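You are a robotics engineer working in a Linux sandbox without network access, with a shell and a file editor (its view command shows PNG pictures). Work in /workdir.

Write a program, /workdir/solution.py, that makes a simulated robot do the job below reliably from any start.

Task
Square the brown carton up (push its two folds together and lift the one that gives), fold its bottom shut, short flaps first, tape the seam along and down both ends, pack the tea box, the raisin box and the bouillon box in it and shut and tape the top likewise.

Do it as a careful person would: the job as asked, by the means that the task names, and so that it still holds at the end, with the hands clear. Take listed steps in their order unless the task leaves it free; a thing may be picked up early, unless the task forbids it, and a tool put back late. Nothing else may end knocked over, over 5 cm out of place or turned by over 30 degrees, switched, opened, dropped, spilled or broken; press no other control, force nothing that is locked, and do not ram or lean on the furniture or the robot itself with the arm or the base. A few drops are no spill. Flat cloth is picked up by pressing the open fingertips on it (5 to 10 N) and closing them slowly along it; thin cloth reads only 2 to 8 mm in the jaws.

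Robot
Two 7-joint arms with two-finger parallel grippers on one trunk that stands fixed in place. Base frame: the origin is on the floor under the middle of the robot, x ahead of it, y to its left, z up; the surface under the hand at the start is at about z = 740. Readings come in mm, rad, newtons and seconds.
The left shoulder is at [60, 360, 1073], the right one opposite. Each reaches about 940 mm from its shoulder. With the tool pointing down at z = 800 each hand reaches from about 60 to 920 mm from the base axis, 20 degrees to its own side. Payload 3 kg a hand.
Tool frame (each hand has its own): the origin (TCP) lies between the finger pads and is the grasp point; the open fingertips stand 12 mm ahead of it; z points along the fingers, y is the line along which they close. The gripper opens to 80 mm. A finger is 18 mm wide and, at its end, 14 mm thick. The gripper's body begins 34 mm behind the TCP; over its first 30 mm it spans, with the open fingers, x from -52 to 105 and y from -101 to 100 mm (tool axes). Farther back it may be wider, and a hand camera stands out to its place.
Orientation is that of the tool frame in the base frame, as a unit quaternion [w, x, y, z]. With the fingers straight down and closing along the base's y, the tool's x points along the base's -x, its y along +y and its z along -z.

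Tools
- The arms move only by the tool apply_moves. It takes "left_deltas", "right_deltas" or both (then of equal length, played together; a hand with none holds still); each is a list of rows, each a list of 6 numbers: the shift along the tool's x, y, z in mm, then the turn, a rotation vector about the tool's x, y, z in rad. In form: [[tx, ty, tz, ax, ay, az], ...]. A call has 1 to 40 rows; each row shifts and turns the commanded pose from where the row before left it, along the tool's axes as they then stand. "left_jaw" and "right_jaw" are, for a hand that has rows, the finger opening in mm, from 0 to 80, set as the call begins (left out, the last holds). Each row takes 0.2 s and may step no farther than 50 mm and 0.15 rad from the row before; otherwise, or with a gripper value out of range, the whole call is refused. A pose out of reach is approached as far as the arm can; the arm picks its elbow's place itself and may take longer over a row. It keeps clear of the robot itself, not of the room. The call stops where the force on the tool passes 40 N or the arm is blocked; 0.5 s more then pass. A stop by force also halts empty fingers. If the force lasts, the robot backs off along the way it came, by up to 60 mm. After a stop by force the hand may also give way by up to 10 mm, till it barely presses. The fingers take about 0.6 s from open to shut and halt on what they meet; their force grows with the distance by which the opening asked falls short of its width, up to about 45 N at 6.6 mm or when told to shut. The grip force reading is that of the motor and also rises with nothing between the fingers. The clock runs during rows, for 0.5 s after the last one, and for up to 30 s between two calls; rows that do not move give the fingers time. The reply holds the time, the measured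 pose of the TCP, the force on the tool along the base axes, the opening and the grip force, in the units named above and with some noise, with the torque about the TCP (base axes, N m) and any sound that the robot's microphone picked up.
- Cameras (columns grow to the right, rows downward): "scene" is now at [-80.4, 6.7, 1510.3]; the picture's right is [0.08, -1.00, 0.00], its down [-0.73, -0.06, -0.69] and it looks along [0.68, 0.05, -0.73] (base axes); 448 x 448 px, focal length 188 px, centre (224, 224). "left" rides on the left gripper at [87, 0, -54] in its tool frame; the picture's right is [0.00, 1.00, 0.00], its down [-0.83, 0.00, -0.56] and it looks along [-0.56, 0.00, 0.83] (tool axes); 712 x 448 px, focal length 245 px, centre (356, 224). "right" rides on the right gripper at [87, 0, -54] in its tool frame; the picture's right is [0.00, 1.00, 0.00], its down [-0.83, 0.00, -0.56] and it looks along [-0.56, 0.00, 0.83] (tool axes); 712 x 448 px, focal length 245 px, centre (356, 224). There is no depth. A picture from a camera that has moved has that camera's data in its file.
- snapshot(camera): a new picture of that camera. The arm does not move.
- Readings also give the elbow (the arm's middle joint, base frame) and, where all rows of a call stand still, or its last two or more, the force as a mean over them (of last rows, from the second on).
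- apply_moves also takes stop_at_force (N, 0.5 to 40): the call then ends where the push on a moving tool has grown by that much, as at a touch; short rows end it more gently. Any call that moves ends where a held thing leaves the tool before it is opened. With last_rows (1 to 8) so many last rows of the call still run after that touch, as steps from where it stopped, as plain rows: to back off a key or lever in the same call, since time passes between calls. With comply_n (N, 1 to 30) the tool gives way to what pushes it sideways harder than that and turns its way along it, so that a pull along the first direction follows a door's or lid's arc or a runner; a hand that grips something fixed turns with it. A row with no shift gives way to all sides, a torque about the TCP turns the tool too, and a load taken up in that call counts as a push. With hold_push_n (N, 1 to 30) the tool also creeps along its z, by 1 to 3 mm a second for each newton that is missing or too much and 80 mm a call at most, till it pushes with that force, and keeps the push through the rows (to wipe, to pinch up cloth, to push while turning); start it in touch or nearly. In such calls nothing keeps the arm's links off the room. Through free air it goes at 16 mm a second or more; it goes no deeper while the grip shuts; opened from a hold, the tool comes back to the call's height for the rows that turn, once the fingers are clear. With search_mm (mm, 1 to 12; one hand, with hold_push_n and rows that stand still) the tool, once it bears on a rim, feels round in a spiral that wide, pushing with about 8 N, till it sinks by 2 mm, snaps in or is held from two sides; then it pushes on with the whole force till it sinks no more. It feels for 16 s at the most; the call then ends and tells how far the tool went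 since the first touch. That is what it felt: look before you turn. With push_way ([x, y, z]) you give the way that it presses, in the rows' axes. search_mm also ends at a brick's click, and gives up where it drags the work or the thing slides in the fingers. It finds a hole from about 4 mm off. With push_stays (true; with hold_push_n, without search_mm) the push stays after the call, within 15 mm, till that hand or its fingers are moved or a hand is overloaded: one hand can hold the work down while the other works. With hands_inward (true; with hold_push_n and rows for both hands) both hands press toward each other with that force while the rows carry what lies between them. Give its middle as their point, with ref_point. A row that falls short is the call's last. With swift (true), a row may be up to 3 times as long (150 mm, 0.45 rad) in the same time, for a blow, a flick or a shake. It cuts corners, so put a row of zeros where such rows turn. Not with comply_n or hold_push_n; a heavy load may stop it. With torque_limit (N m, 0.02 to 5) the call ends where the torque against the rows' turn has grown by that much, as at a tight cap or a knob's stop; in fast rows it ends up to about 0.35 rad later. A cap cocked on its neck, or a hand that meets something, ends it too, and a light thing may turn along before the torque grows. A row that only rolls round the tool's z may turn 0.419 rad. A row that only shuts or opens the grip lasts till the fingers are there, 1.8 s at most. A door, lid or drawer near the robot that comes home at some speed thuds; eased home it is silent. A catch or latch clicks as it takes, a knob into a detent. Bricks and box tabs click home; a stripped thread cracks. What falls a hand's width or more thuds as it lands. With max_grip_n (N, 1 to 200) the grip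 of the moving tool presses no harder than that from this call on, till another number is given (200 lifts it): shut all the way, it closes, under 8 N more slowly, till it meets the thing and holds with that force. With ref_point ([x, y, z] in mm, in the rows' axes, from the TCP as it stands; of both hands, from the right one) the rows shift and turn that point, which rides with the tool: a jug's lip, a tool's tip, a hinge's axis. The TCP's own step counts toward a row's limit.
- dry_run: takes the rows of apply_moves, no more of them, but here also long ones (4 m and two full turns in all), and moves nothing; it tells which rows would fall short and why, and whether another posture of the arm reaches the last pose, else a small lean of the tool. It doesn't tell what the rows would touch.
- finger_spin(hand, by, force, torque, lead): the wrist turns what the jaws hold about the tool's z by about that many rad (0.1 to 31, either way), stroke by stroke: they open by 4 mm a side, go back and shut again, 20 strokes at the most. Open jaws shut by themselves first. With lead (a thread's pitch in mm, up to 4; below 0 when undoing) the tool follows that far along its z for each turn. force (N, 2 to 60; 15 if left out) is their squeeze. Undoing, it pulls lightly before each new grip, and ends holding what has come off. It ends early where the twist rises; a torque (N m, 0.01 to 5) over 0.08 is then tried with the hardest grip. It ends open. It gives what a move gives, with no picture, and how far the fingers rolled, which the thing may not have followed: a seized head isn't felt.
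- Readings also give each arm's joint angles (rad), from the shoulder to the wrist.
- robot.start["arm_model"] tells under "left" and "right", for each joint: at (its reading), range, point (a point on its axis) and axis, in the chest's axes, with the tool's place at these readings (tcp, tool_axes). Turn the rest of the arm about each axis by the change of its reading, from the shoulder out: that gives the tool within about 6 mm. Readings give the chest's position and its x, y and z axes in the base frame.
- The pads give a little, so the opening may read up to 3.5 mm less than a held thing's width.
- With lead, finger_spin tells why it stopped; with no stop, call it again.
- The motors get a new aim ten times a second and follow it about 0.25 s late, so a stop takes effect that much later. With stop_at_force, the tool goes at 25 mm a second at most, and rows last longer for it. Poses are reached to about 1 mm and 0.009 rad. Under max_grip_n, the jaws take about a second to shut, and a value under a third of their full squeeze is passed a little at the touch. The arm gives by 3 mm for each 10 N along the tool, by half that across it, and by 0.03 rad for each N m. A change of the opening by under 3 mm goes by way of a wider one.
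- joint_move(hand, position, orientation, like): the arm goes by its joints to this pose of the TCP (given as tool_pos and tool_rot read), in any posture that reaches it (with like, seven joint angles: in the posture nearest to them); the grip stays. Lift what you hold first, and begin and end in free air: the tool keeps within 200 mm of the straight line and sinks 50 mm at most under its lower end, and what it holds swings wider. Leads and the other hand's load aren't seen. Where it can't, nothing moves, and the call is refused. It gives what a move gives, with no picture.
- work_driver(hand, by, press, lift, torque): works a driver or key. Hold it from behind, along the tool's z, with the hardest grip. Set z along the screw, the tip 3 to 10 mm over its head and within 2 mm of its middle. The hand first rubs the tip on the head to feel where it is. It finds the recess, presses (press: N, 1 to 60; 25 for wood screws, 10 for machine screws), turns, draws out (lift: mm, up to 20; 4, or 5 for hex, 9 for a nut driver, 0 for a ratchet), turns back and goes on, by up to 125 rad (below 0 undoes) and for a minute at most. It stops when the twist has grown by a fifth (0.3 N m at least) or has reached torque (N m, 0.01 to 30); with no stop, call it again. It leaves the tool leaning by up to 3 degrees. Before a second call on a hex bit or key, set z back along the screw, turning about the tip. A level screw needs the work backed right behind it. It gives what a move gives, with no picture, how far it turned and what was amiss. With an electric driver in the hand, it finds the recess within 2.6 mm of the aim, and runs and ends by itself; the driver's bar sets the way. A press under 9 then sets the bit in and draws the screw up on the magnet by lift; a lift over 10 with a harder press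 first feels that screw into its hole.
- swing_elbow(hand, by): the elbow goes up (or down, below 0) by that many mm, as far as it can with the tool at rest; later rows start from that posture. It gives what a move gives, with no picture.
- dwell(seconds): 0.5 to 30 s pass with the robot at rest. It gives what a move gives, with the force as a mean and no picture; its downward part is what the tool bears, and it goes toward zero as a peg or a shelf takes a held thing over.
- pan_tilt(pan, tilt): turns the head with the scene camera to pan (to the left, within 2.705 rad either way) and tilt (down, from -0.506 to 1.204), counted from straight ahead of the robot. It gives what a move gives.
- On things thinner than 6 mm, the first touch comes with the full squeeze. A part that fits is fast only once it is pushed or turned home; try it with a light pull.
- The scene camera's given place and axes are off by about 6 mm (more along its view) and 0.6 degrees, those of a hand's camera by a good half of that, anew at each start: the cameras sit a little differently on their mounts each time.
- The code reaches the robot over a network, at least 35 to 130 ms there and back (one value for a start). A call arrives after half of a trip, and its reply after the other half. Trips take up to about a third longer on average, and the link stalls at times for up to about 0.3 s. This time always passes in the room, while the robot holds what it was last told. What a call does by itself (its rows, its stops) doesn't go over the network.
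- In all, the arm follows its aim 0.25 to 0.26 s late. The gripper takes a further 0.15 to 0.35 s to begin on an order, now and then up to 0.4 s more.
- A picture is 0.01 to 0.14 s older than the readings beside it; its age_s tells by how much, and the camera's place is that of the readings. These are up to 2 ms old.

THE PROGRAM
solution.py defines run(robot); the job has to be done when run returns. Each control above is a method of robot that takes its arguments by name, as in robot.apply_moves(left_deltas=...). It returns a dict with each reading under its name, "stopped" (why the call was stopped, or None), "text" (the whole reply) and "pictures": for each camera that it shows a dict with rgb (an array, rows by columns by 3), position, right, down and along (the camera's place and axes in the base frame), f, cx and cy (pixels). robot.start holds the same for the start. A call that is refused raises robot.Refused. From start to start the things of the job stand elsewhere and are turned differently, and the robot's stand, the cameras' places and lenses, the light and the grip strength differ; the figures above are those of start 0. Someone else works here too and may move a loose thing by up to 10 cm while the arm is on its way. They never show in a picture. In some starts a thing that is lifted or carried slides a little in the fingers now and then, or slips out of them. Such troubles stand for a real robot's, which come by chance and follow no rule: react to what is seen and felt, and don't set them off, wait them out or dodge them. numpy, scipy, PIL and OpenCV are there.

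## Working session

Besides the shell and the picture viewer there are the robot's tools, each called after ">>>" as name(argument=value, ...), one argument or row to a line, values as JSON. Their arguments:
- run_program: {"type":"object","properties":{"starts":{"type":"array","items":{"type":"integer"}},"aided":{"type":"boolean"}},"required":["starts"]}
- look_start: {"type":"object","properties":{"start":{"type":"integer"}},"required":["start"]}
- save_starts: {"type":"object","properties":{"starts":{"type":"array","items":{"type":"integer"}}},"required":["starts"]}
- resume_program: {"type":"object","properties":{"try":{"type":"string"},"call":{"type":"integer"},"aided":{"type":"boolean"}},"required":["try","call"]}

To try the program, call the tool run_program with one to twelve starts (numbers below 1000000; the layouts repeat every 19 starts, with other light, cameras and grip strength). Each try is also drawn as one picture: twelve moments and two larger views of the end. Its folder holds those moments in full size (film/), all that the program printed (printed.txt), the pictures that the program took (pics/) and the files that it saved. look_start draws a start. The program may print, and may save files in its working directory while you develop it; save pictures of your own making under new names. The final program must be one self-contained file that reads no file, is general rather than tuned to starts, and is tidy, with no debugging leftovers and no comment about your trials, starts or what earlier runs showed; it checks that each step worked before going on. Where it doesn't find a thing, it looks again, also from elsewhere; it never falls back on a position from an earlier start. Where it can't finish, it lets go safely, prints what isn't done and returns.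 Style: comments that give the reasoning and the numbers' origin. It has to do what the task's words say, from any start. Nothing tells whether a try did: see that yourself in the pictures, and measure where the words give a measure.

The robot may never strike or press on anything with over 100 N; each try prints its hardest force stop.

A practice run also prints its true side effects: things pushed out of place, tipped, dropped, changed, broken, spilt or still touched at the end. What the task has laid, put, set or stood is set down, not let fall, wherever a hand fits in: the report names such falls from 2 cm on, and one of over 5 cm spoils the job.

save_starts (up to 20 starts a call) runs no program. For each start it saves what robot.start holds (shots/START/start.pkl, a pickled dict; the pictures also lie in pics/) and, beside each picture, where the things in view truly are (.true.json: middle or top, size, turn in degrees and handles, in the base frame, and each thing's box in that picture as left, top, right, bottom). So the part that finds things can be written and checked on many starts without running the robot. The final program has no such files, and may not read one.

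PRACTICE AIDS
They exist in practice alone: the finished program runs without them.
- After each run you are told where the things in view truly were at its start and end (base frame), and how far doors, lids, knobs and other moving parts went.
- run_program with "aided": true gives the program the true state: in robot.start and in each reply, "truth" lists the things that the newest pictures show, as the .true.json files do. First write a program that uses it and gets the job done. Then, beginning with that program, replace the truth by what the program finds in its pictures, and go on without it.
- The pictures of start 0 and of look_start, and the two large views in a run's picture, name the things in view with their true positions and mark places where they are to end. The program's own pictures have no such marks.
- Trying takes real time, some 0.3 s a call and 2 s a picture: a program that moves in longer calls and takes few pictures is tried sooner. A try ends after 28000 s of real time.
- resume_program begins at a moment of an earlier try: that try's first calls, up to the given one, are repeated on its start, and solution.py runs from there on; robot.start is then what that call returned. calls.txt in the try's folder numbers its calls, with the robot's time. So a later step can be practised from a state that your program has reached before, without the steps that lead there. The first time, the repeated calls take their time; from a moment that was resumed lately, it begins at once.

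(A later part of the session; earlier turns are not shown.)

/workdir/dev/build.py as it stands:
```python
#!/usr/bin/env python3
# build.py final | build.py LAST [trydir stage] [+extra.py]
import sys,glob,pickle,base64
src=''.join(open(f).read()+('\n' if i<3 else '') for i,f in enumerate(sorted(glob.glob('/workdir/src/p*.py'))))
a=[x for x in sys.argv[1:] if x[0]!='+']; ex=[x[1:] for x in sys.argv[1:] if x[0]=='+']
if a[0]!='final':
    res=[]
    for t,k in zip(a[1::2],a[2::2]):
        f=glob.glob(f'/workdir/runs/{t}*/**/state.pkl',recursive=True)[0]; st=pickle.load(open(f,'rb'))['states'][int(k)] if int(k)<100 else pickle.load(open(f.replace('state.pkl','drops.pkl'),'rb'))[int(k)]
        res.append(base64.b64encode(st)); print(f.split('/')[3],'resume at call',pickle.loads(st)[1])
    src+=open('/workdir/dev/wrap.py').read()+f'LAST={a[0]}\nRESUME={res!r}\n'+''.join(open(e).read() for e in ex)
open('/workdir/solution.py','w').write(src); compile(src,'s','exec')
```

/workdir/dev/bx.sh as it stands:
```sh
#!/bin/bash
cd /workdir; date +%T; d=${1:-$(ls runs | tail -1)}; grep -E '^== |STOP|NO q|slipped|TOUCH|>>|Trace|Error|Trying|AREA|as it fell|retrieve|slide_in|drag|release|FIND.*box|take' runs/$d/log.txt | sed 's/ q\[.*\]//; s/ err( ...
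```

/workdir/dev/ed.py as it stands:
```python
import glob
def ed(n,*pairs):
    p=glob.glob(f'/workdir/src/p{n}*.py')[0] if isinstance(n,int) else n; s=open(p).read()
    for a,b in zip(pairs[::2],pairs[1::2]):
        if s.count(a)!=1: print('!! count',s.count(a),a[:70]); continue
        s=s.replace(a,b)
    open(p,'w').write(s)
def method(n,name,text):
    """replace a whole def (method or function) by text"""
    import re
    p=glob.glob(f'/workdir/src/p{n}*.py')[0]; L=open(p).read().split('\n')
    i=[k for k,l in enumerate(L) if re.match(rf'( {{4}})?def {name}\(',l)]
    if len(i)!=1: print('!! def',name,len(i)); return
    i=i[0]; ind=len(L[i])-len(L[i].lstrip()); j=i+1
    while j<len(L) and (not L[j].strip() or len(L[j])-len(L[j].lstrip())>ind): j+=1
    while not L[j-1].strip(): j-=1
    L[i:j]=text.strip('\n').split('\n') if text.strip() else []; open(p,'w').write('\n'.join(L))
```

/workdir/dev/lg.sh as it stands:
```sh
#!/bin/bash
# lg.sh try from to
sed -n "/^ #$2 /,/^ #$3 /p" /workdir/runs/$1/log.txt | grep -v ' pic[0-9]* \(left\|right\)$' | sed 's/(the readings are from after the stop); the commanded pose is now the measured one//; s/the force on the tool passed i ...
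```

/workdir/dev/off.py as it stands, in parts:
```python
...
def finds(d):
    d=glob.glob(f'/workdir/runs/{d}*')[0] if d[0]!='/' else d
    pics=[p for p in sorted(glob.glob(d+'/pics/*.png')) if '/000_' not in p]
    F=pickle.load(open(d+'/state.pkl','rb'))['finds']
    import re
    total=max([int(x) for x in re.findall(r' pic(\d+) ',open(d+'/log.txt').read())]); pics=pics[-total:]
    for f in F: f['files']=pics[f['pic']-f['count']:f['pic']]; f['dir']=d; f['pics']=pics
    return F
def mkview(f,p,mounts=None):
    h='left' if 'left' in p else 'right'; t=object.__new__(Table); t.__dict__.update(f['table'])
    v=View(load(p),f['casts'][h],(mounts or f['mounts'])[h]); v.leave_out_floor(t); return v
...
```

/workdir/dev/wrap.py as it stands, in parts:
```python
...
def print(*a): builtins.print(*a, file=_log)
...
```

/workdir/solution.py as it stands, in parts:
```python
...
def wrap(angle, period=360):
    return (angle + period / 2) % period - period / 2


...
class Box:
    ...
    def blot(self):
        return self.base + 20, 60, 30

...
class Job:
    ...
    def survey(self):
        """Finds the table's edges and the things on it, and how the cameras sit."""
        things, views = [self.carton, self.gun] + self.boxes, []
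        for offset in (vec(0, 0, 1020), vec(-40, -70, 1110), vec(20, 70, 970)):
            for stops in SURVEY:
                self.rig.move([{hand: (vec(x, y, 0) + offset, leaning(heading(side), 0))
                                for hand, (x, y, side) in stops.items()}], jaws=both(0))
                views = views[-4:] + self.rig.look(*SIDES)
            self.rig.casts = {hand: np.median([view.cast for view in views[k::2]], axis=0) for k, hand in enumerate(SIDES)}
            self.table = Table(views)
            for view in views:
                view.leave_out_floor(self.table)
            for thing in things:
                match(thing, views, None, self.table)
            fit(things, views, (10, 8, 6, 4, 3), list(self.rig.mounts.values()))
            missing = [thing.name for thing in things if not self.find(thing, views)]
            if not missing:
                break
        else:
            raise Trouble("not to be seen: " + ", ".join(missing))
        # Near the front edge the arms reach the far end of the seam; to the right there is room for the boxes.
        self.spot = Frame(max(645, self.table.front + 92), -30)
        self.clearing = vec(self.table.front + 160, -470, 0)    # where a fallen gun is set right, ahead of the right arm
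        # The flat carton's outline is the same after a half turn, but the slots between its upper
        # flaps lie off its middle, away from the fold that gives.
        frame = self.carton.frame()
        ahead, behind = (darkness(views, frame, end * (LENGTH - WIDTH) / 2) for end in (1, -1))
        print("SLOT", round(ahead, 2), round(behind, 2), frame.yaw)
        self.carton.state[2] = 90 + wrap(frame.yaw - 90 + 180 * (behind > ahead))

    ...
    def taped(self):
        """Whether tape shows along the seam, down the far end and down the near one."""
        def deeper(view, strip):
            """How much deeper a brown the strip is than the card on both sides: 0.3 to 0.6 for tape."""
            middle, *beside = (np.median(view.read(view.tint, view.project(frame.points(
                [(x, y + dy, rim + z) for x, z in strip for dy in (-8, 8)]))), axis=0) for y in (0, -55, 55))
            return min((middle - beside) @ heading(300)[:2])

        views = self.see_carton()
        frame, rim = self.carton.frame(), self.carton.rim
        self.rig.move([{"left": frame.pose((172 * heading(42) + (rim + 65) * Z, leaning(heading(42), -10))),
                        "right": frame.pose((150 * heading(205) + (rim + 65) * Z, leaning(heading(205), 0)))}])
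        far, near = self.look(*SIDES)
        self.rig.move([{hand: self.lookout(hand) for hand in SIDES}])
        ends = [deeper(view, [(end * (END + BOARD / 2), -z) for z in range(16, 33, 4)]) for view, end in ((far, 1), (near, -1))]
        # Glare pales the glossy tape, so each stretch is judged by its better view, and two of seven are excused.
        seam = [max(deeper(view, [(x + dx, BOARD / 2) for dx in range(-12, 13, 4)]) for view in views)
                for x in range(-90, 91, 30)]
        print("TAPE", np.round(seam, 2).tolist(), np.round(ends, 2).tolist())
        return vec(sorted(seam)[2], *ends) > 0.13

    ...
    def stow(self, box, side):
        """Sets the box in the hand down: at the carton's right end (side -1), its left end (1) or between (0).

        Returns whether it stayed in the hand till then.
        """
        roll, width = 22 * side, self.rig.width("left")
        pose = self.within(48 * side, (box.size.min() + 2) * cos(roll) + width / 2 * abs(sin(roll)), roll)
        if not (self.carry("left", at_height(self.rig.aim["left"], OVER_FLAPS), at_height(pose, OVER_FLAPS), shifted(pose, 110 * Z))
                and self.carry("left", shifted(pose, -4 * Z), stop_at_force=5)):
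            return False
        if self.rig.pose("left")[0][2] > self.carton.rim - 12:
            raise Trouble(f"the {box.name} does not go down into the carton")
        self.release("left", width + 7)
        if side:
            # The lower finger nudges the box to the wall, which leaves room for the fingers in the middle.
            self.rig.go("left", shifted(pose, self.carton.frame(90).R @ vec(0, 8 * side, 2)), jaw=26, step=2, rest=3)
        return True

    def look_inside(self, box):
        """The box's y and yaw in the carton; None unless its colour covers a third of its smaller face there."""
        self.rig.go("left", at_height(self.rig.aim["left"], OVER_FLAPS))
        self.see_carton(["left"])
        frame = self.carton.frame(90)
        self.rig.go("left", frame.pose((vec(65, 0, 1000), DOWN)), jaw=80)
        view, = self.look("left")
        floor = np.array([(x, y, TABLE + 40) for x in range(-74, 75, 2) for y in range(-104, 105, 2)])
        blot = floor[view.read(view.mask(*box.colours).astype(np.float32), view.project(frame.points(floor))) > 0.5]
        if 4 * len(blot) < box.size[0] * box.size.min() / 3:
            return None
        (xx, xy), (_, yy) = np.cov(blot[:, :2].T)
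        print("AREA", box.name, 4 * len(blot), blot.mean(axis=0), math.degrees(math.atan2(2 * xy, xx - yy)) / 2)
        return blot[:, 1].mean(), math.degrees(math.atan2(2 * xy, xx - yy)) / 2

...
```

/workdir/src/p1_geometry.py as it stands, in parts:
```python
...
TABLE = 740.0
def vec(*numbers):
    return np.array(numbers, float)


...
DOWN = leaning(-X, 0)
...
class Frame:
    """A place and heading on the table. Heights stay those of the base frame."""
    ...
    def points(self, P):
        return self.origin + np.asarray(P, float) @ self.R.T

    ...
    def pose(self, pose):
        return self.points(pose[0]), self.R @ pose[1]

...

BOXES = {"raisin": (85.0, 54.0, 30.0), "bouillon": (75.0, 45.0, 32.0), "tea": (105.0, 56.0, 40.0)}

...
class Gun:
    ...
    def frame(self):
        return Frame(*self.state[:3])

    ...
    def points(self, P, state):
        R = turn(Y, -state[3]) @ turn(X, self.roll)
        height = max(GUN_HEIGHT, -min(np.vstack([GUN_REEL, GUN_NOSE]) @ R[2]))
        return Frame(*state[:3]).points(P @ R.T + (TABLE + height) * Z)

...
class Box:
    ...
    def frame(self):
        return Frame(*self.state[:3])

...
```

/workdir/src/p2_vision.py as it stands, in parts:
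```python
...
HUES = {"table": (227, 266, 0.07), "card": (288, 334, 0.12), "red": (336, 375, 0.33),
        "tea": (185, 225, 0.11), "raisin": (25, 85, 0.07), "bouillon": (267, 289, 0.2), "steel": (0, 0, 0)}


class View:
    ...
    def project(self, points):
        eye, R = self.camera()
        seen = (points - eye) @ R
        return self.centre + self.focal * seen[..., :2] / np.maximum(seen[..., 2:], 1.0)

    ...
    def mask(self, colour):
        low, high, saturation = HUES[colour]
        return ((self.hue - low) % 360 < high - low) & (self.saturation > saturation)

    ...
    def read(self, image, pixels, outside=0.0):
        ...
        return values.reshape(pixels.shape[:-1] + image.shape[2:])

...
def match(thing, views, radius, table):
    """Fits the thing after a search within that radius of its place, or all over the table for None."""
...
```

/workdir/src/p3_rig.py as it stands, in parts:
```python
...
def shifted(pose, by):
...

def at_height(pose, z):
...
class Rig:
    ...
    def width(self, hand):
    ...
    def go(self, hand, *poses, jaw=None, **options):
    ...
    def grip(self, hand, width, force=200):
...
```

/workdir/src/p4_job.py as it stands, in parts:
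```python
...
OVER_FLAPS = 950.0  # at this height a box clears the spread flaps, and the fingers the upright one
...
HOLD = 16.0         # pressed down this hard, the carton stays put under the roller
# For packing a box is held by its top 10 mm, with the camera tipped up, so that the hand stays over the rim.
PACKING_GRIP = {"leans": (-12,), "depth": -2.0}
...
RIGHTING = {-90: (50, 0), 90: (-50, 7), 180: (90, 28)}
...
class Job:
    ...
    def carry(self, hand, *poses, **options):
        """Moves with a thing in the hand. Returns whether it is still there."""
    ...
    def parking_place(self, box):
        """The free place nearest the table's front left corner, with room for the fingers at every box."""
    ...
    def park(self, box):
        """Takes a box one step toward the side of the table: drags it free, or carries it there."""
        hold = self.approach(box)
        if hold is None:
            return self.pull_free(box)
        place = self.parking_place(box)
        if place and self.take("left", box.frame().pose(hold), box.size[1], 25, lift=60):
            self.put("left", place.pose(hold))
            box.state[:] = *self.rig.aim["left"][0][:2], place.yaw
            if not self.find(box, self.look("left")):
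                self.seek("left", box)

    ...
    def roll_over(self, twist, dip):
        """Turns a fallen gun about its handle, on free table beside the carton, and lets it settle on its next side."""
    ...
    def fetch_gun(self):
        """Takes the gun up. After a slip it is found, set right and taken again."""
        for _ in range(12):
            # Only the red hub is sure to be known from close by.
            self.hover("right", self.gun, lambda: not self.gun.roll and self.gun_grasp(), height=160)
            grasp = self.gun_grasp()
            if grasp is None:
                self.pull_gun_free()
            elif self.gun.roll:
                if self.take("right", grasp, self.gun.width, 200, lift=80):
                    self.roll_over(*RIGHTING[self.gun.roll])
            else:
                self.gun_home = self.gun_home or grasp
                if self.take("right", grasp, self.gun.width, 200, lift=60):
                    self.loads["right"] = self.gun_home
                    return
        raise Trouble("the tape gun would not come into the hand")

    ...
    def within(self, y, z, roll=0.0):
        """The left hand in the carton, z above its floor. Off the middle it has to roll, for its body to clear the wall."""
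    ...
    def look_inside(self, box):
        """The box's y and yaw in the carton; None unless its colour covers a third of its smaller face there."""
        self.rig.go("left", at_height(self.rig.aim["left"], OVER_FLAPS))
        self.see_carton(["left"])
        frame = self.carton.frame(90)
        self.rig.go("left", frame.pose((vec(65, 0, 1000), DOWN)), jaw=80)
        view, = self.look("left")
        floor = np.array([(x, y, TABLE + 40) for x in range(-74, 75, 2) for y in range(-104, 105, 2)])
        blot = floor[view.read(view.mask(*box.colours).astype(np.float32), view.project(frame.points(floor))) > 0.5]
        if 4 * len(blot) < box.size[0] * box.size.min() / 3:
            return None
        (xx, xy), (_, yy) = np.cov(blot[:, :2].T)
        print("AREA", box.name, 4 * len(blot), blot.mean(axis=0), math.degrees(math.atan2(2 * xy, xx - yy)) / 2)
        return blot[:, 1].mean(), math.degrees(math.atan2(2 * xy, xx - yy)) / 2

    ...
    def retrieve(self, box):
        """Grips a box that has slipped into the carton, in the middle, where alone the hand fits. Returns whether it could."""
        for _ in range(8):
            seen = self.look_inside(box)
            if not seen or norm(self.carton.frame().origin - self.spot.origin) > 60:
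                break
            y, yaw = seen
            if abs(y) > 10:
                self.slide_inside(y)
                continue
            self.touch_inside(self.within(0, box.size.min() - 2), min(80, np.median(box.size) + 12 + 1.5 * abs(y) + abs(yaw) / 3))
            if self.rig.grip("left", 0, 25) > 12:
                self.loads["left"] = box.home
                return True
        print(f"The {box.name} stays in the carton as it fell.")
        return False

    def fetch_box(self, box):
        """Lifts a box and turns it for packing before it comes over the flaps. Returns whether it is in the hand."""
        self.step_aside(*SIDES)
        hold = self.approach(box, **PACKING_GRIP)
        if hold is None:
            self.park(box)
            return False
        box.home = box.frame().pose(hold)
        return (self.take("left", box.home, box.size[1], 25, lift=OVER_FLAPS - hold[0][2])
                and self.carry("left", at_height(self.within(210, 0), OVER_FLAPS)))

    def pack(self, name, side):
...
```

```bash
cd /workdir && cat > dev/moved.py <<'E'
import re,glob,sys,math
for f in sorted(glob.glob('/workdir/runs/*/log.txt')):
    t=open(f).read()
    if 'DROP' in t or int(f.split('/')[3][:3])<int(sys.argv[1]): continue
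    last={}; prev=[]
    for l in t.split('\n'):
        m=re.match(r' #(\d+) (\d+)s (\w+)',l)
        if 'slipped' in l: last={}
        if not m: continue
        n=int(m[1]); prev.append(m[3])
        for k,x,y,z,yaw in re.findall(r'(tea|raisin|bouillon|gun|carton)\((-?\d+),(-?\d+),(-?\d+)\)y(-?\d+)',l):
            p=(int(x),int(y),int(z),int(yaw))
            if k in last:
                q,i=last[k]; d=math.hypot(p[0]-q[0],p[1]-q[1])
                if d>14 and abs(p[2]-q[2])<2 and m[3] in('hover','survey','step_aside','see_carton','take','seek') and p[2]<(770 if k!='carton' else 999) and (k!='carton' or prev[-2] in ('hover','survey','step_aside','see_carton','take','lower','put','park','release')):
                    print(f.split('/')[3],n,m[2]+'s',m[3],k,q,p,int(d))
            last[k]=(p,n)
E
python3 dev/moved.py 40 | head -50
```

```text
044_start16 58 87s see_carton carton (739, -147, 742, -128) (648, -10, 742, -94) 164
045_start1 72 124s see_carton carton (731, -22, 742, -116) (704, -12, 742, -98) 28
045_start16 58 89s see_carton carton (739, -147, 742, -128) (646, -10, 742, -92) 165
046_start45 58 97s see_carton carton (810, -265, 742, -159) (668, -14, 742, -110) 288
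048_start45 24 49s take raisin (778, -56, 755, 148) (794, -69, 755, 148) 20
048_start45 75 131s see_carton carton (810, -265, 742, -159) (670, -32, 742, -111) 271
048_start47 73 123s see_carton carton (803, -276, 742, -172) (644, -26, 742, -91) 296
051_start46 15 32s take gun (736, -700, 769, -14) (716, -704, 769, -6) 20
052_start45 58 107s see_carton carton (810, -265, 742, -159) (674, -29, 742, -113) 272
052_start47 73 124s see_carton carton (803, -276, 742, -172) (647, -28, 742, -94) 292
052_start52 13 21s take tea (766, 71, 760, 103) (778, 97, 760, 103) 28
063_start68 226 470s take tea (623, 315, 760, -90) (665, 345, 760, -90) 51
070_start83 58 98s see_carton carton (810, -266, 742, -159) (670, -33, 742, -112) 271
070_start83 214 447s take bouillon (707, 348, 756, 90) (750, 334, 756, 90) 45
070_start83 215 450s take bouillon (750, 334, 756, 90) (775, 327, 756, 91) 25
070_start85 73 128s see_carton carton (803, -276, 742, -172) (647, -28, 742, -91) 292
070_start90 215 457s take raisin (747, 343, 755, -90) (769, 303, 755, -89) 45
070_start90 216 460s take raisin (769, 303, 755, -89) (793, 259, 755, -90) 50
082_start100 24 36s take raisin (825, 189, 755, 63) (839, 187, 755, 62) 14
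082_start104 73 150s see_carton carton (803, -275, 742, -172) (650, -29, 742, -95) 289
```

```bash
cd /workdir && cat > /tmp/e.py <<'E'
import sys; sys.path.insert(0,'/workdir/dev')
from ed import *
ed(1,'BOXES = {"raisin": (85.0, 54.0, 30.0), "bouillon": (75.0, 45.0, 32.0), "tea": (105.0, 56.0, 40.0)}',
 'BOXES = {"tea": (105.0, 56.0, 40.0), "raisin": (85.0, 54.0, 30.0), "bouillon": (75.0, 45.0, 32.0)}')
method(4,'take','''
    def take(self, hand, pose, width, force):
        """Grips what is at the pose. Returns whether it was still there."""
        self.rig.go(hand, shifted(pose, 110 * Z), shifted(pose, 45 * Z), jaw=width + 16, step=20)
        if not self.rig.go(hand, pose, stop_at_force=8) and abs(self.rig.grip(hand, 0, force) - width) < 6:
            self.loads[hand] = pose
            return True
        self.rig.grip(hand, min(80, max(width, self.rig.width(hand)) + 16))
        self.rig.go(hand, shifted(pose, 110 * Z))
        return False
''')
ed(4,'''        place = self.parking_place(box)
        if place and self.take("left", box.frame().pose(hold), box.size[1], 25, lift=60):
''','''        place, grasp = self.parking_place(box), box.frame().pose(hold)
        if place and self.take("left", grasp, box.size[1], BOX_SQUEEZE) and self.carry("left", shifted(grasp, 60 * Z)):
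''','''                if self.take("right", grasp, self.gun.width, 200, lift=80):
                    self.roll_over(*RIGHTING[self.gun.roll])
            else:
                self.gun_home = self.gun_home or grasp
                if self.take("right", grasp, self.gun.width, 200, lift=60):
                    self.loads["right"] = self.gun_home
                    return
''','''                if self.take("right", grasp, self.gun.width) and self.carry("right", shifted(grasp, 80 * Z)):
                    self.roll_over(*RIGHTING[self.gun.roll])
            elif self.take("right", grasp, self.gun.width):
                self.loads["right"] = self.gun_home = self.gun_home or grasp
                if self.carry("right", shifted(grasp, 60 * Z)):
                    return
''','def take(self, hand, pose, width, force):','def take(self, hand, pose, width, force=200):',
'''        return (self.take("left", box.home, box.size[1], 25, lift=OVER_FLAPS - hold[0][2])
                and self.carry("left", at_height(self.within(210, 0), OVER_FLAPS)))
''','''        return (self.take("left", box.home, box.size[1], BOX_SQUEEZE) and self.carry("left", at_height(box.home, OVER_FLAPS))
                and self.carry("left", at_height(self.within(210, 0), OVER_FLAPS)))
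''','self.rig.grip("left", 0, 25) > 12','self.rig.grip("left", 0, BOX_SQUEEZE) > 12',
'''# For packing a box is held''','''BOX_SQUEEZE = 25.0  # about ten times the heaviest box's weight, and no more, since they are of thin card
# For packing a box is held''')
E
python3 /tmp/e.py; python3 dev/build.py 15 070_start84 13 070_start94 13 070_start83 13; sed -i 's/|release|/|release|stow|/' dev/bx.sh
```

```text
070_start84 resume at call 188
070_start94 resume at call 184
070_start83 resume at call 195
```

>>> resume_program(
  try="070_start83",
  call=195,
  aided=true,
)

```text
start 83: the program ran to its end; ended at 530 s after 64 calls; force stops 0; side effects: none; picture: runs/089_start83/film.png
truly, at the start (base frame, mm): tea box middle [632.0, 131.0, 760.0], turned 120.0 degrees; brown carton inside top [794.0, -224.0, 818.0], turned -159.0 degrees; raisin box middle [727.0, -18.0, 755.0], turned 151.0 degrees; bouillon box middle [773.0, 170.0, 756.0], turned 154.0 degrees; brown carton right wall middle [642.0, -331.0, 744.0], turned to 2.0 degrees (shut 90.0, open 0.0); brown carton right top flap middle [673.0, -410.0, 744.0], turned to -0.0 degrees (shut 90.0, open 0.0); brown carton back wall middle [670.0, -320.0, 751.0], turned to 178.0 degrees (shut 90.0, open 0.0); brown carton back top flap middle [703.0, -403.0, 751.0], turned to 0.0 degrees (shut 90.0, open 0.0); brown carton right bottom flap middle [611.0, -252.0, 744.0], turned to -0.0 degrees (shut 90.0, open 0.0); brown carton back bottom flap middle [638.0, -237.0, 751.0], turned to 0.0 degrees (shut 90.0, open 0.0); brown carton front top flap middle [842.0, -348.0, 742.0], turned to 0.0 degrees (shut 90.0, open 0.0); red tape gun middle [790.0, -616.0, 769.0], turned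 29.0 degrees; brown carton front bottom flap middle [778.0, -183.0, 742.0], turned to 0.0 degrees (shut 90.0, open 0.0); brown carton left wall middle [838.0, -255.0, 748.0], turned to 2.0 degrees (shut 90.0, open 0.0); brown carton left top flap middle [869.0, -334.0, 748.0], turned to 0.0 degrees (shut 90.0, open 0.0); brown carton left bottom flap middle [807.0, -176.0, 748.0], turned to 0.0 degrees (shut 90.0, open 0.0)
truly, at the end (base frame, mm): brown carton middle [571.0, -36.0, 792.0], turned 87.0 degrees; tea box middle [636.0, -112.0, 767.0], turned 180.0 degrees; brown carton inside top [647.0, -40.0, 748.0], turned 87.0 degrees; raisin box middle [645.0, 40.0, 762.0], turned 179.0 degrees; bouillon box middle [644.0, -37.0, 760.0], turned 177.0 degrees; brown carton back top flap middle [724.0, -37.0, 881.0], turned to -0.3 degrees (shut 90.0, open 0.0); brown carton back wall middle [724.0, -37.0, 792.0], turned to 92.5 degrees (shut 90.0, open 0.0); brown carton left top flap middle [642.0, -177.0, 857.0], turned to -62.2 degrees (shut 90.0, open 0.0); brown carton right top flap middle [653.0, 104.0, 857.0], turned to -61.7 degrees (shut 90.0, open 0.0); brown carton front top flap middle [536.0, -34.0, 858.0], turned to -66.4 degrees (shut 90.0, open 0.0); brown carton left wall middle [642.0, -143.0, 792.0], turned to 87.5 degrees (shut 90.0, open 0.0); brown carton right wall middle [653.0, 70.0, 792.0], turned to 87.5 degrees (shut 90.0, open 0.0); brown carton back bottom flap middle [686.0, -35.0, 742.0], turned to 90.0 degrees (shut 90.0, open 0.0); brown carton right bottom flap middle [652.0, 32.0, 745.0], turned to 89.7 degrees (shut 90.0, open 0.0); brown carton left bottom flap middle [643.0, -105.0, 745.0], turned to 89.7 degrees (shut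 90.0, open 0.0); brown carton front bottom flap middle [609.0, -38.0, 742.0], turned to 90.0 degrees (shut 90.0, open 0.0)
truly, parts that move: brown carton right wall turns from 90 (shut) to 0 (open) degrees: 2 at the start, 2 to 133.5 on the way, 87.5 at the end; brown carton right top flap turns from 90 (shut) to 0 (open) degrees: -0 at the start, -117.1 to 0.5 on the way, -61.7 at the end; brown carton back wall turns from 90 (shut) to 0 (open) degrees: 178 at the start, 46.5 to 178 on the way, 92.5 at the end; brown carton back top flap turns from 90 (shut) to 0 (open) degrees: 0 at the start, -0.8 to 1.9 on the way, -0.3 at the end; brown carton right bottom flap turns from 90 (shut) to 0 (open) degrees: -0 at the start, -0 to 114.3 on the way, 89.7 at the end; brown carton back bottom flap turns from 90 (shut) to 0 (open) degrees: 0 at the start, -1.4 to 90.3 on the way, 90 at the end; brown carton front top flap turns from 90 (shut) to 0 (open) degrees: 0 at the start, -124.8 to 3 on the way, -66.4 at the end; brown carton front bottom flap turns from 90 (shut) to 0 (open) degrees: 0 at the start, -1.4 to 90.3 on the way, 90 at the end
ok
```

```bash
cd /workdir && dev/bx.sh
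```

```text
02:01:17
== 13 pack the tea box (call 195, 0s) corner 87.5
  FIND#198 tea box ok (576,331,91)
 #199 take L(576,331,828)w72
 #200 take L(575,332,782)w72
 #201 take L(575,332,782)w55 | tea(575,332,760)y90 
 #204 stow L(640,-82,907)F(0,0,-2)w55 | tea(639,-90,886)y177t22 
 #205 stow L(640,-81,796)w55 TOUCH | tea(639,-89,776)y177t22 
 #206 release L(640,-81,795)w62 | tea(639,-86,767)y177 
 #207 stow L(638,-91,798)w26 | tea(635,-113,767)y180 
AREA tea box 3984 [-10.2 -74.5 780. ] 3.9
== 14 pack the raisin box (call 212, 448s) corner 87.5
  FIND#215 raisin box ok (643,263,90)
 #216 take L(641,264,817)w70 | raisin(712,242,755)y91 
 #217 take L(643,263,784)w70 TOUCH | raisin(712,242,755)y92 
 #218 take L(643,263,784)w80 | raisin(715,241,755)y91 
 #219 take L(643,263,882)w80
  FIND#227 raisin box ok (715,240,91)
  FIND#229 raisin box ok (714,240,91)
 #230 take L(714,239,816)w70
 #231 take L(714,240,772)w70
 #232 take L(713,240,772)w54 | raisin(714,241,755)y91 
 #235 stow L(645,12,898)F(0,0,-2)w54 | raisin(645,19,880)y177t22 
 #236 stow L(647,12,792)w54 TOUCH | tea(636,-114,767)y180 raisin(646,19,774)y177t22 
 #237 release L(647,12,792)w60 | raisin(646,26,762)y177 
 #238 stow L(647,18,791)F(0,-1,4)w26 | tea(636,-110,771)y180t8 raisin(646,38,762)y179 
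AREA raisin box 4364 [ -7.1  77.  780. ] 3.5
== 15 pack the bouillon box (call 243, 500s) corner 87.5
  FIND#246 bouillon box ok (706,347,90)
 #247 take L(706,348,820)w61
 #248 take L(705,347,775)w61
 #249 take L(705,346,776)w45 | bouillon(705,348,756)y90 
 #252 stow L(645,-37,892)w45 | bouillon(644,-37,873)y177 
 #253 stow L(646,-37,779)w45 TOUCH | bouillon(644,-37,760)y177 
 #254 release L(645,-38,780)F(1,1,1)w52
AREA bouillon box 5308 [ -6.5  -3.3 780. ] -43.0
== END ok 530s
```

```bash
cd /workdir && cat > dev/insidemask.py <<'E'
exec(open('/workdir/dev/off.py').read())
import re
out=[]
for a in sys.argv[1:]:
    d=glob.glob(f'/workdir/runs/{a}*')[0]; F=finds(d); f=F[-1]; L=open(d+'/log.txt').read()
    for k in re.findall(r'look_inside pic(\d+)',L)[-3:]:
        v=mkview(f,f['pics'][int(k)-1]); im=np.clip(v.rgb,0,255).astype(np.uint8)[:,:,::-1].copy(); m=im.copy()
        m[v.mask('bouillon')]=(255,0,255); m[v.mask('tea')]=(255,255,0); m[v.mask('raisin')]=(0,0,255)
        out.append(np.vstack([im[40:330,180:530],m[40:330,180:530]]))
cv2.imwrite('/workdir/pics/m.png',np.hstack(out))
E
python3 dev/insidemask.py 089_start83
```

```text
(no output)
```

View /workdir/pics/m.png

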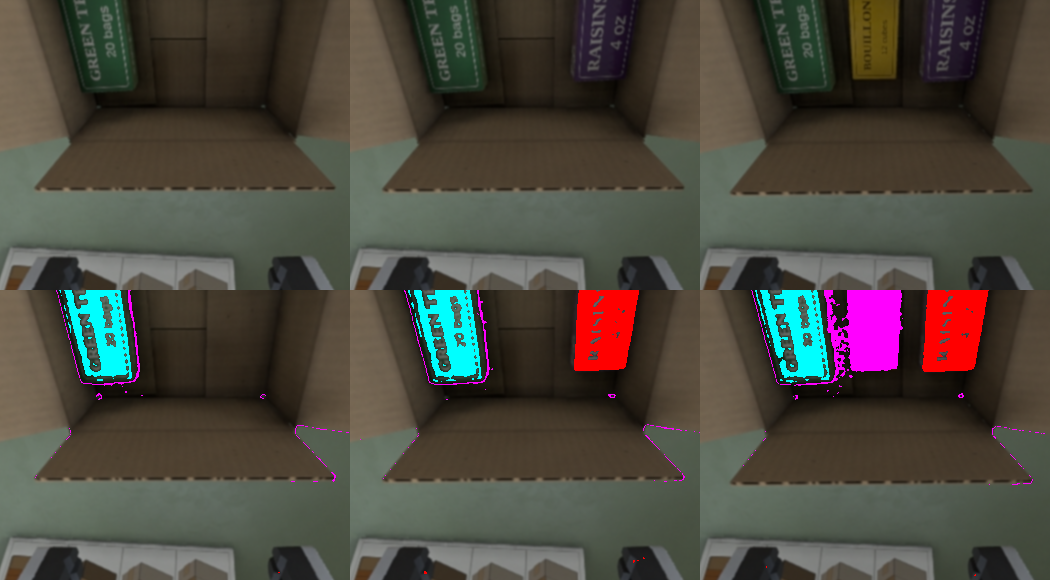

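```bash
cd /workdir && cat > /tmp/hues.py <<'E'
exec(open('/workdir/dev/off.py').read())
import re
for d in sorted(glob.glob('/workdir/runs/082_*'))+['/workdir/runs/089_start83']:
    F=finds(d); L=open(d+'/log.txt').read(); k=int(re.findall(r'look_inside pic(\d+)',L)[-1])
    f=[f for f in F if f['pic']<k and f['cls']=='Carton'][-1]; v=mkview(f,f['pics'][k-1]); fr=Frame(f['after'][0],f['after'][1],f['after'][2]-90)
    o=d[-9:]
    for n,y,z in ((('r',-59,777),('b',60,779),('t',0,785)) if '082' in d else (('r',76,777),('b',0,776),('t',-75,787)))+(('floor',None,747),):
        P=[(x,y+dy,z) for x in range(-30,22,2) for dy in range(-14,15,2)] if y is not None else [(x,yy,z) for x in range(-72,-62,2) for yy in range(-100,100,2)]
        px=v.project(fr.points(P)); h=v.read((v.hue%360).astype(np.float32),np.round(px)); s=v.read(v.saturation,px)
        o+=f'  {n} h{np.percentile(h,(10,50,90)).astype(int)} s{np.percentile(s,(10,50))}'
    print(o)
E
python3 /tmp/hues.py
```

```text
_start100  r h[38 51 53] s[0.13 0.47]  b h[280 281 283] s[0.95 1.07]  t h[214 219 231] s[0.16 0.54]  floor h[277 289 297] s[0.33 0.39]
_start101  r h[31 52 54] s[0.11 0.39]  b h[282 283 285] s[0.85 0.98]  t h[212 217 234] s[0.15 0.47]  floor h[  0 306 311] s[0.   0.43]
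_start104  r h[39 54 55] s[0.12 0.51]  b h[282 283 285] s[0.87 0.95]  t h[212 216 230] s[0.16 0.53]  floor h[0 0 0] s[0. 0.]
_start106  r h[32 50 52] s[0.15 0.54]  b h[283 284 287] s[0.8  0.97]  t h[214 219 232] s[0.18 0.61]  floor h[0 0 0] s[0. 0.]
_start109  r h[33 51 53] s[0.12 0.49]  b h[283 285 287] s[0.8  0.91]  t h[215 221 234] s[0.19 0.48]  floor h[  0   0 294] s[0. 0.]
_start111  r h[40 52 54] s[0.14 0.53]  b h[281 283 285] s[0.9  1.04]  t h[213 217 230] s[0.16 0.56]  floor h[  0 290 298] s[0.   0.34]
_start113  r h[44 51 53] s[0.17 0.6 ]  b h[282 283 290] s[0.75 1.  ]  t h[215 218 226] s[0.22 0.6 ]  floor h[  0   0 295] s[0. 0.]
2_start96  r h[30 50 53] s[0.09 0.35]  b h[283 283 285] s[0.87 0.94]  t h[216 222 235] s[0.16 0.46]  floor h[  0 283 292] s[0.   0.38]
2_start97  r h[34 50 52] s[0.15 0.55]  b h[283 284 287] s[0.84 0.97]  t h[214 219 235] s[0.16 0.51]  floor h[  0 290 307] s[0.   0.43]
2_start98  r h[34 50 52] s[0.17 0.51]  b h[282 284 287] s[0.78 0.95]  t h[214 219 231] s[0.23 0.59]  floor h[0 0 0] s[0. 0.]
9_start83  r h[27 50 52] s[0.11 0.46]  b h[278 280 281] s[1.21 1.43]  t h[216 222 239] s[0.15 0.4 ]  floor h[0 0 0] s[0. 0.]
```

```bash
cd /workdir && cat > /tmp/e.py <<'E'
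import sys; sys.path.insert(0,'/workdir/dev')
from ed import *
ed(2,'''"bouillon": (267, 289, 0.2), "steel": (0, 0, 0)}
''','''"bouillon": (267, 289, 0.2), "steel": (0, 0, 0),
        # In the carton the light is browner, and the floor differs from the bouillon box only in saturation.
        "tea inside": (185, 245, 0.11), "raisin inside": (25, 85, 0.07), "bouillon inside": (267, 295, 0.68)}
''')
ed(4,'view.mask(*box.colours).astype','view.mask(box.colours[0] + " inside").astype','frame.pose((vec(65, 0, 1000), DOWN))','frame.pose((vec(45, 0, 1000), DOWN))')
E
python3 /tmp/e.py; cat > /tmp/areas.py <<'E'
exec(open('/workdir/dev/off.py').read())
import re
floor = np.array([(x, y, TABLE + 40) for x in range(-74, 75, 2) for y in range(-104, 105, 2)])
for d in sorted(glob.glob('/workdir/runs/082_*'))+['/workdir/runs/089_start83']:
    F=finds(d); L=open(d+'/log.txt').read(); o=d[-9:]
    for k in map(int,re.findall(r'look_inside pic(\d+)',L)):
        f=[f for f in F if f['pic']<k and f['cls']=='Carton'][-1]; v=mkview(f,f['pics'][k-1]); fr=Frame(f['after'][0],f['after'][1],f['after'][2]-90)
        px=v.project(fr.points(floor))
        o+=' '+str([int(4*np.sum(v.read(v.mask(c+' inside').astype(np.float32),px)>0.5)) for c in ('raisin','bouillon','tea')])
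        if len(o)<30: o+=' s%.2f'%np.percentile(v.read(v.saturation,px)[floor[:,1]>0],99)
    print(o)
E
python3 /tmp/areas.py
```

```text
_start100 [4620, 0, 0] s0.49 [4600, 3812, 0] [4484, 3936, 6080]
_start101 [4444, 0, 0] s0.48 [4408, 3352, 0] [4456, 3348, 0] [4352, 3452, 5896]
_start104 [4664, 0, 0] s0.45 [4604, 3508, 0] [4504, 3488, 5980]
_start106 [4604, 0, 0] s0.52 [4504, 3636, 0] [4360, 3704, 5836]
_start109 [4364, 0, 0] s0.48 [4456, 3680, 0] [4340, 3620, 6068]
_start111 [4544, 0, 0] s0.53 [4564, 0, 0] [4552, 0, 0] [4592, 0, 0] [4508, 0, 0] [4536, 3752, 0] [4412, 3740, 5904]
_start113 [4564, 0, 0] s0.48 [4572, 3360, 0] [4436, 3388, 6028]
2_start96 [4488, 0, 0] s0.45 [4480, 3604, 0] [4320, 3744, 6120]
2_start97 [4660, 0, 0] s0.47 [4648, 3636, 0] [4408, 3760, 6176]
2_start98 [4500, 0, 0] s0.49 [4292, 3532, 0] [4348, 3356, 5928]
9_start83 [0, 0, 5840] s0.43 [0, 4, 5856] [4364, 0, 6028] [4472, 3888, 5868]
```

```bash
cd /workdir && cat > /tmp/e.py <<'E'
import sys; sys.path.insert(0,'/workdir/dev')
from ed import *
P=[('        self.carton.state[2] = 90 + wrap(frame.yaw - 90','        print("SLOT", round(ahead, 2), round(behind, 2), frame.yaw)\n'),
('        return vec(sorted(seam)[2]','        print("TAPE", np.round(seam, 2).tolist(), np.round(ends, 2).tolist())\n'),
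('        return blot[:, 1].mean()','        print("AREA", box.name, 4 * len(blot), blot.mean(axis=0), math.degrees(math.atan2(2 * xy, xx - yy)) / 2)\n')]
for a,b in P: ed(4,b,'')
ed('/workdir/dev/build.py',"    res=[]\n","    res=[]\n    for m,p in %r:\n        assert src.count(m)==1,m; src=src.replace(m,p+m)\n"%P)
ed(4,'roll, width = 22 * side','roll, width = 20 * side')
E
python3 /tmp/e.py; python3 dev/build.py final; awk 'length>124{print FILENAME": "FNR": "length}' src/*.py; python3 -m pyflakes solution.py 2>&1 | head; python3 - <<'E'
import re,collections
s=open('/workdir/solution.py').read()
c=collections.Counter(re.findall(r'[A-Za-z_][A-Za-z_0-9]*',re.sub(r'#.*|"""(.|\n)*?"""','',s)))
print([n for n in re.findall(r'def (\w+)',s)+re.findall(r'\b([A-Z][A-Z_]+)\b',s) if c[n]==1])
E
dev/lg.sh 082_start111 212 246 120 | grep -v see_carton | cut -c1-110 | head -40
```

```text
src/p1_geometry.py: 131: 127
src/p1_geometry.py: 133: 132
src/p2_vision.py: 179: 131
src/p2_vision.py: 183: 128
src/p2_vision.py: 231: 128
src/p4_job.py: 335: 128
src/p4_job.py: 375: 128
src/p4_job.py: 384: 127
src/p4_job.py: 386: 127
src/p4_job.py: 566: 128
src/p4_job.py: 639: 128
src/p4_job.py: 717: 127
src/p4_job.py: 760: 132
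src/p4_job.py: 779: 130
src/p4_job.py: 794: 142
src/p4_job.py: 801: 127
src/p4_job.py: 810: 130
src/p4_job.py: 825: 125
src/p4_job.py: 842: 128
src/p4_job.py: 848: 127
src/p4_job.py: 879: 127
python3.13: No module named pyflakes
['run', 'INTER_LINEAR', 'BORDER_CONSTANT']
 #212 446s fetch_box L(644,204,951)w0 heard=thud STOP stopped in row 8 (left hand): the held thing left the to
 #213 448s fetch_box L(644,204,951)w0
Something slipped out of the left hand.
 #214 448s look_inside L(644,205,950)w0
  FIND#216 carton ok q[0.86] (645,-34,87,93,-64,-62,-67,1) err(0.0 -2.3 0.3)
 #217 452s look_inside L(709,-38,1000)w80
 #219 456s step_aside L(578,341,1033)w80 R(579,-400,1034)w0
 #220 457s hover L(636,243,884)w80
  FIND#221 bouillon box ok q[1.0] (639,229,111) err(-0.7 -0.6 -0.8)
 #222 460s hover L(552,249,999)w80
  FIND#223 bouillon box ok q[1.0] (640,229,112) err(-0.3 -0.8 -0.4)
 #224 462s hover L(640,229,874)w80
  FIND#225 bouillon box ok q[1.0] (640,229,112) err(0.1 -0.7 -0.3)
 #226 464s take L(639,230,810)w61
 #227 466s take L(640,230,764)w61
 #228 468s take L(640,230,764)w45
 #229 468s take L(640,229,824)w45 | bouillon(640,229,816)y-68 
 #230 470s lower L(567,315,804)w45 | bouillon(567,315,796)y-90 
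 #231 473s lower L(567,316,764)w45 TOUCH | bouillon(567,316,756)y-90 
 #232 474s release L(567,316,764)w61
 #233 475s put L(568,316,873)w61
  FIND#234 bouillon box ok q[1.0] (567,315,90) err(-0.3 -1.1 0.1)
 #235 476s look_inside L(568,316,950)w61
  FIND#237 carton ok q[0.87] (645,-34,87,93,-64,-62,-67,1) err(0.3 -1.6 0.2)
 #238 480s look_inside L(709,-37,1000)w80
 #240 483s step_aside L(580,340,1034)w80 R(578,-401,1034)w0
 #241 485s hover L(568,315,884)w80
  FIND#242 bouillon box ok q[1.0] (567,315,90) err(-0.4 -0.8 -0.1)
 #243 487s take L(566,316,819)w61
 #244 489s take L(566,315,774)w61
 #245 491s take L(566,315,774)w45 | bouillon(566,316,756)y-90 
 #246 493s take L(567,315,950)w45 | bouillon(567,315,932)y-90 
```

```bash
cd /workdir && cp -r src /tmp/src_before_tidy && awk 'length>120{print substr(FILENAME,5,2)":"FNR":"$0}' src/*.py
```

```text
p1:128:    return np.array([(x + radius * cos(angle), y + radius * sin(angle), z) for z in heights for angle in range(0, 360, 15)])
p1:131:GUN_HANDLE = np.vstack([block(vec(-152.5, -27.7, -17) + bevel, vec(-22, -5.7, 15) - bevel) for bevel in 3.5 - 3.5 * np.eye(3)])
p1:133:GUN_NOSE = np.vstack([drum(*GUN_ROLLER[:2], ROLLER_RADIUS, -25, 23), drum(85, 35, 0.5, -25, 23)])     # the tape's run to the roller
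p2:94:        hulls.append(first + cv2.convexHull(pixels[first:first + len(part)].astype(np.float32), returnPoints=False)[:, 0])
p2:155:                matches.append((thing, view, a[ok], b[ok], share[ok], normals[ok], (at + offset[:, None] * normals)[ok]))
p2:179:    body = thing.frame().local([chance.dirichlet(np.full(len(part), 1.2 / len(part)), 180 // len(parts)) @ part for part in parts])
p2:182:    layers = [(view, np.vstack(body[which]), cv2.GaussianBlur(np.nan_to_num(image, nan=0.5), (0, 0), 3)) for view in views
p2:183:              for which, image in ((main, view.evidence(thing.colours[0])), (~main, 1 - view.evidence("table"))) if which.any()]
p2:188:        scores = np.array([sum(view.read(image, view.project(shifts[:, None] + points @ turn(Z, yaw).T), 0.3).mean(axis=1)
p2:221:        shown = min(max(view.holds(view.project(part)).mean() for view in views) for part in thing.parts(thing.state)[:2])
p2:231:    lines = [view.read(view.rgb, view.project(grid)).mean(axis=2) + 1 for view in views if view.holds(view.project(grid)).all()]
p3:93:            rows = {hand + "_deltas": [row(a[hand], b[hand]).tolist() for a, b in zip(part, part[1:])] for hand in hands}
p4:19:# For each roll of a fallen gun: a turn that takes it past its tipping point, and the dip that puts its nose on the table.
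p4:87:            self.rig.casts = {hand: np.median([view.cast for view in views[k::2]], axis=0) for k, hand in enumerate(SIDES)}
p4:101:        self.clearing = vec(self.table.front + 160, -470, 0)    # where a fallen gun is set right, ahead of the right arm
p4:277:                    self.room(box, now.toward(end, 0.5), footprint), self.room(box, end, footprint), self.room(box, end)]
p4:335:            self.drag("right", now.origin + (TABLE + 2 * BOARD) * Z, [way / 2 - min(40, 3 * abs(twist)) * Y, way], twist, 80, 9)
p4:357:                                         (0, WIDTH * (1 - cos(angle)) + push - fold, TABLE + 9 + WIDTH * sin(angle) + up)))
p4:375:            rig.move([{"left": shifted(rig.aim["left"], vec(0, 30, 130)), "right": shifted(rig.aim["right"], vec(0, -60, 60))}])
p4:384:            rig.move([clamp(frame, 0, TABLE + lying + 130, 180, -20), clamp(frame, 0, TABLE + lying, 145, -40)], jaws=both(50))
p4:386:            rig.move([clamp(frame.toward(spot, tip / 90), 0, TABLE + 8 + OPEN * sin(tip) + lying * cos(tip), squeeze, tip - 40)
p4:408:        """Shears the sleeve past square by as much as its corners spring back: about 40 degrees, less on the way back."""
p4:510:        pose = self.carton.frame().pose((vec(x, y, self.carton.rim + z) + gun @ (GUN_GRIP - GUN_ROLLER), gun @ GUN_HOLD))
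p4:542:            self.drag("right", end, [turn(Z, by) @ (end - top) + top - end for by in span(0, swing, 15)], 0, jaw=0, depth=4)
p4:566:            beside, corner = self.rolling(AT_WALL, LOW - self.carton.rim, 40, -260), self.rolling(AT_WALL + 25, -TAIL, 15, -110)
p4:639:        ends = [deeper(view, [(end * (END + BOARD / 2), -z) for z in range(16, 33, 4)]) for view, end in ((far, 1), (near, -1))]
p4:717:            rig.move([clamp(frame.toward(spot, tip / 90), x * (1 - tip / 90), TABLE + 6 + before * cos(tip) + below * sin(tip),
p4:720:            rig.move([clamp(spot, 0, TABLE + below, 97, -40), clamp(spot, 0, 920, 115, -20), clamp(spot, 0, 1000, 140, 0)])
p4:750:        """The left hand in the carton, z above its floor. Off the middle it has to roll, for its body to clear the wall."""
p4:760:        if not (self.carry("left", at_height(self.rig.aim["left"], OVER_FLAPS), at_height(pose, OVER_FLAPS), shifted(pose, 110 * Z))
p4:779:        blot = floor[view.read(view.mask(box.colours[0] + " inside").astype(np.float32), view.project(frame.points(floor))) > 0.5]
p4:786:        """Lowers the empty hand into the carton till it touches something. Returns how far short of the pose it stays."""
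p4:792:        """Slides the box that lies at y to the carton's middle, under the shut fingertips, which touch 9 inside the TCP."""
p4:794:        poses = [self.within(side * at, 40, side * np.interp(at, (13, 40), (14, 25))) for at in span(start, max(13, start - 1.2 * abs(y)), 5)]
p4:801:        """Grips a box that has slipped into the carton, in the middle, where alone the hand fits. Returns whether it could."""
p4:810:            self.touch_inside(self.within(0, box.size.min() - 2), min(80, np.median(box.size) + 12 + 1.5 * abs(y) + abs(yaw) / 3))
p4:825:        return (self.take("left", box.home, box.size[1], BOX_SQUEEZE) and self.carry("left", at_height(box.home, OVER_FLAPS))
p4:842:            if hand in self.loads and self.carry(hand, *(shifted(self.rig.aim[hand], by) for by in (70 * Z, 120 * Z - 50 * X))):
p4:848:        self.rig.move([backed, {hand: shifted(pose, max(0, 1050 - pose[0][2]) * Z) for hand, pose in backed.items()}], step=15)
p4:879:                *((f"pack the {name} box", functools.partial(self.pack, name, side)) for name, side in zip(BOXES, (-1, 1, 0))),
```

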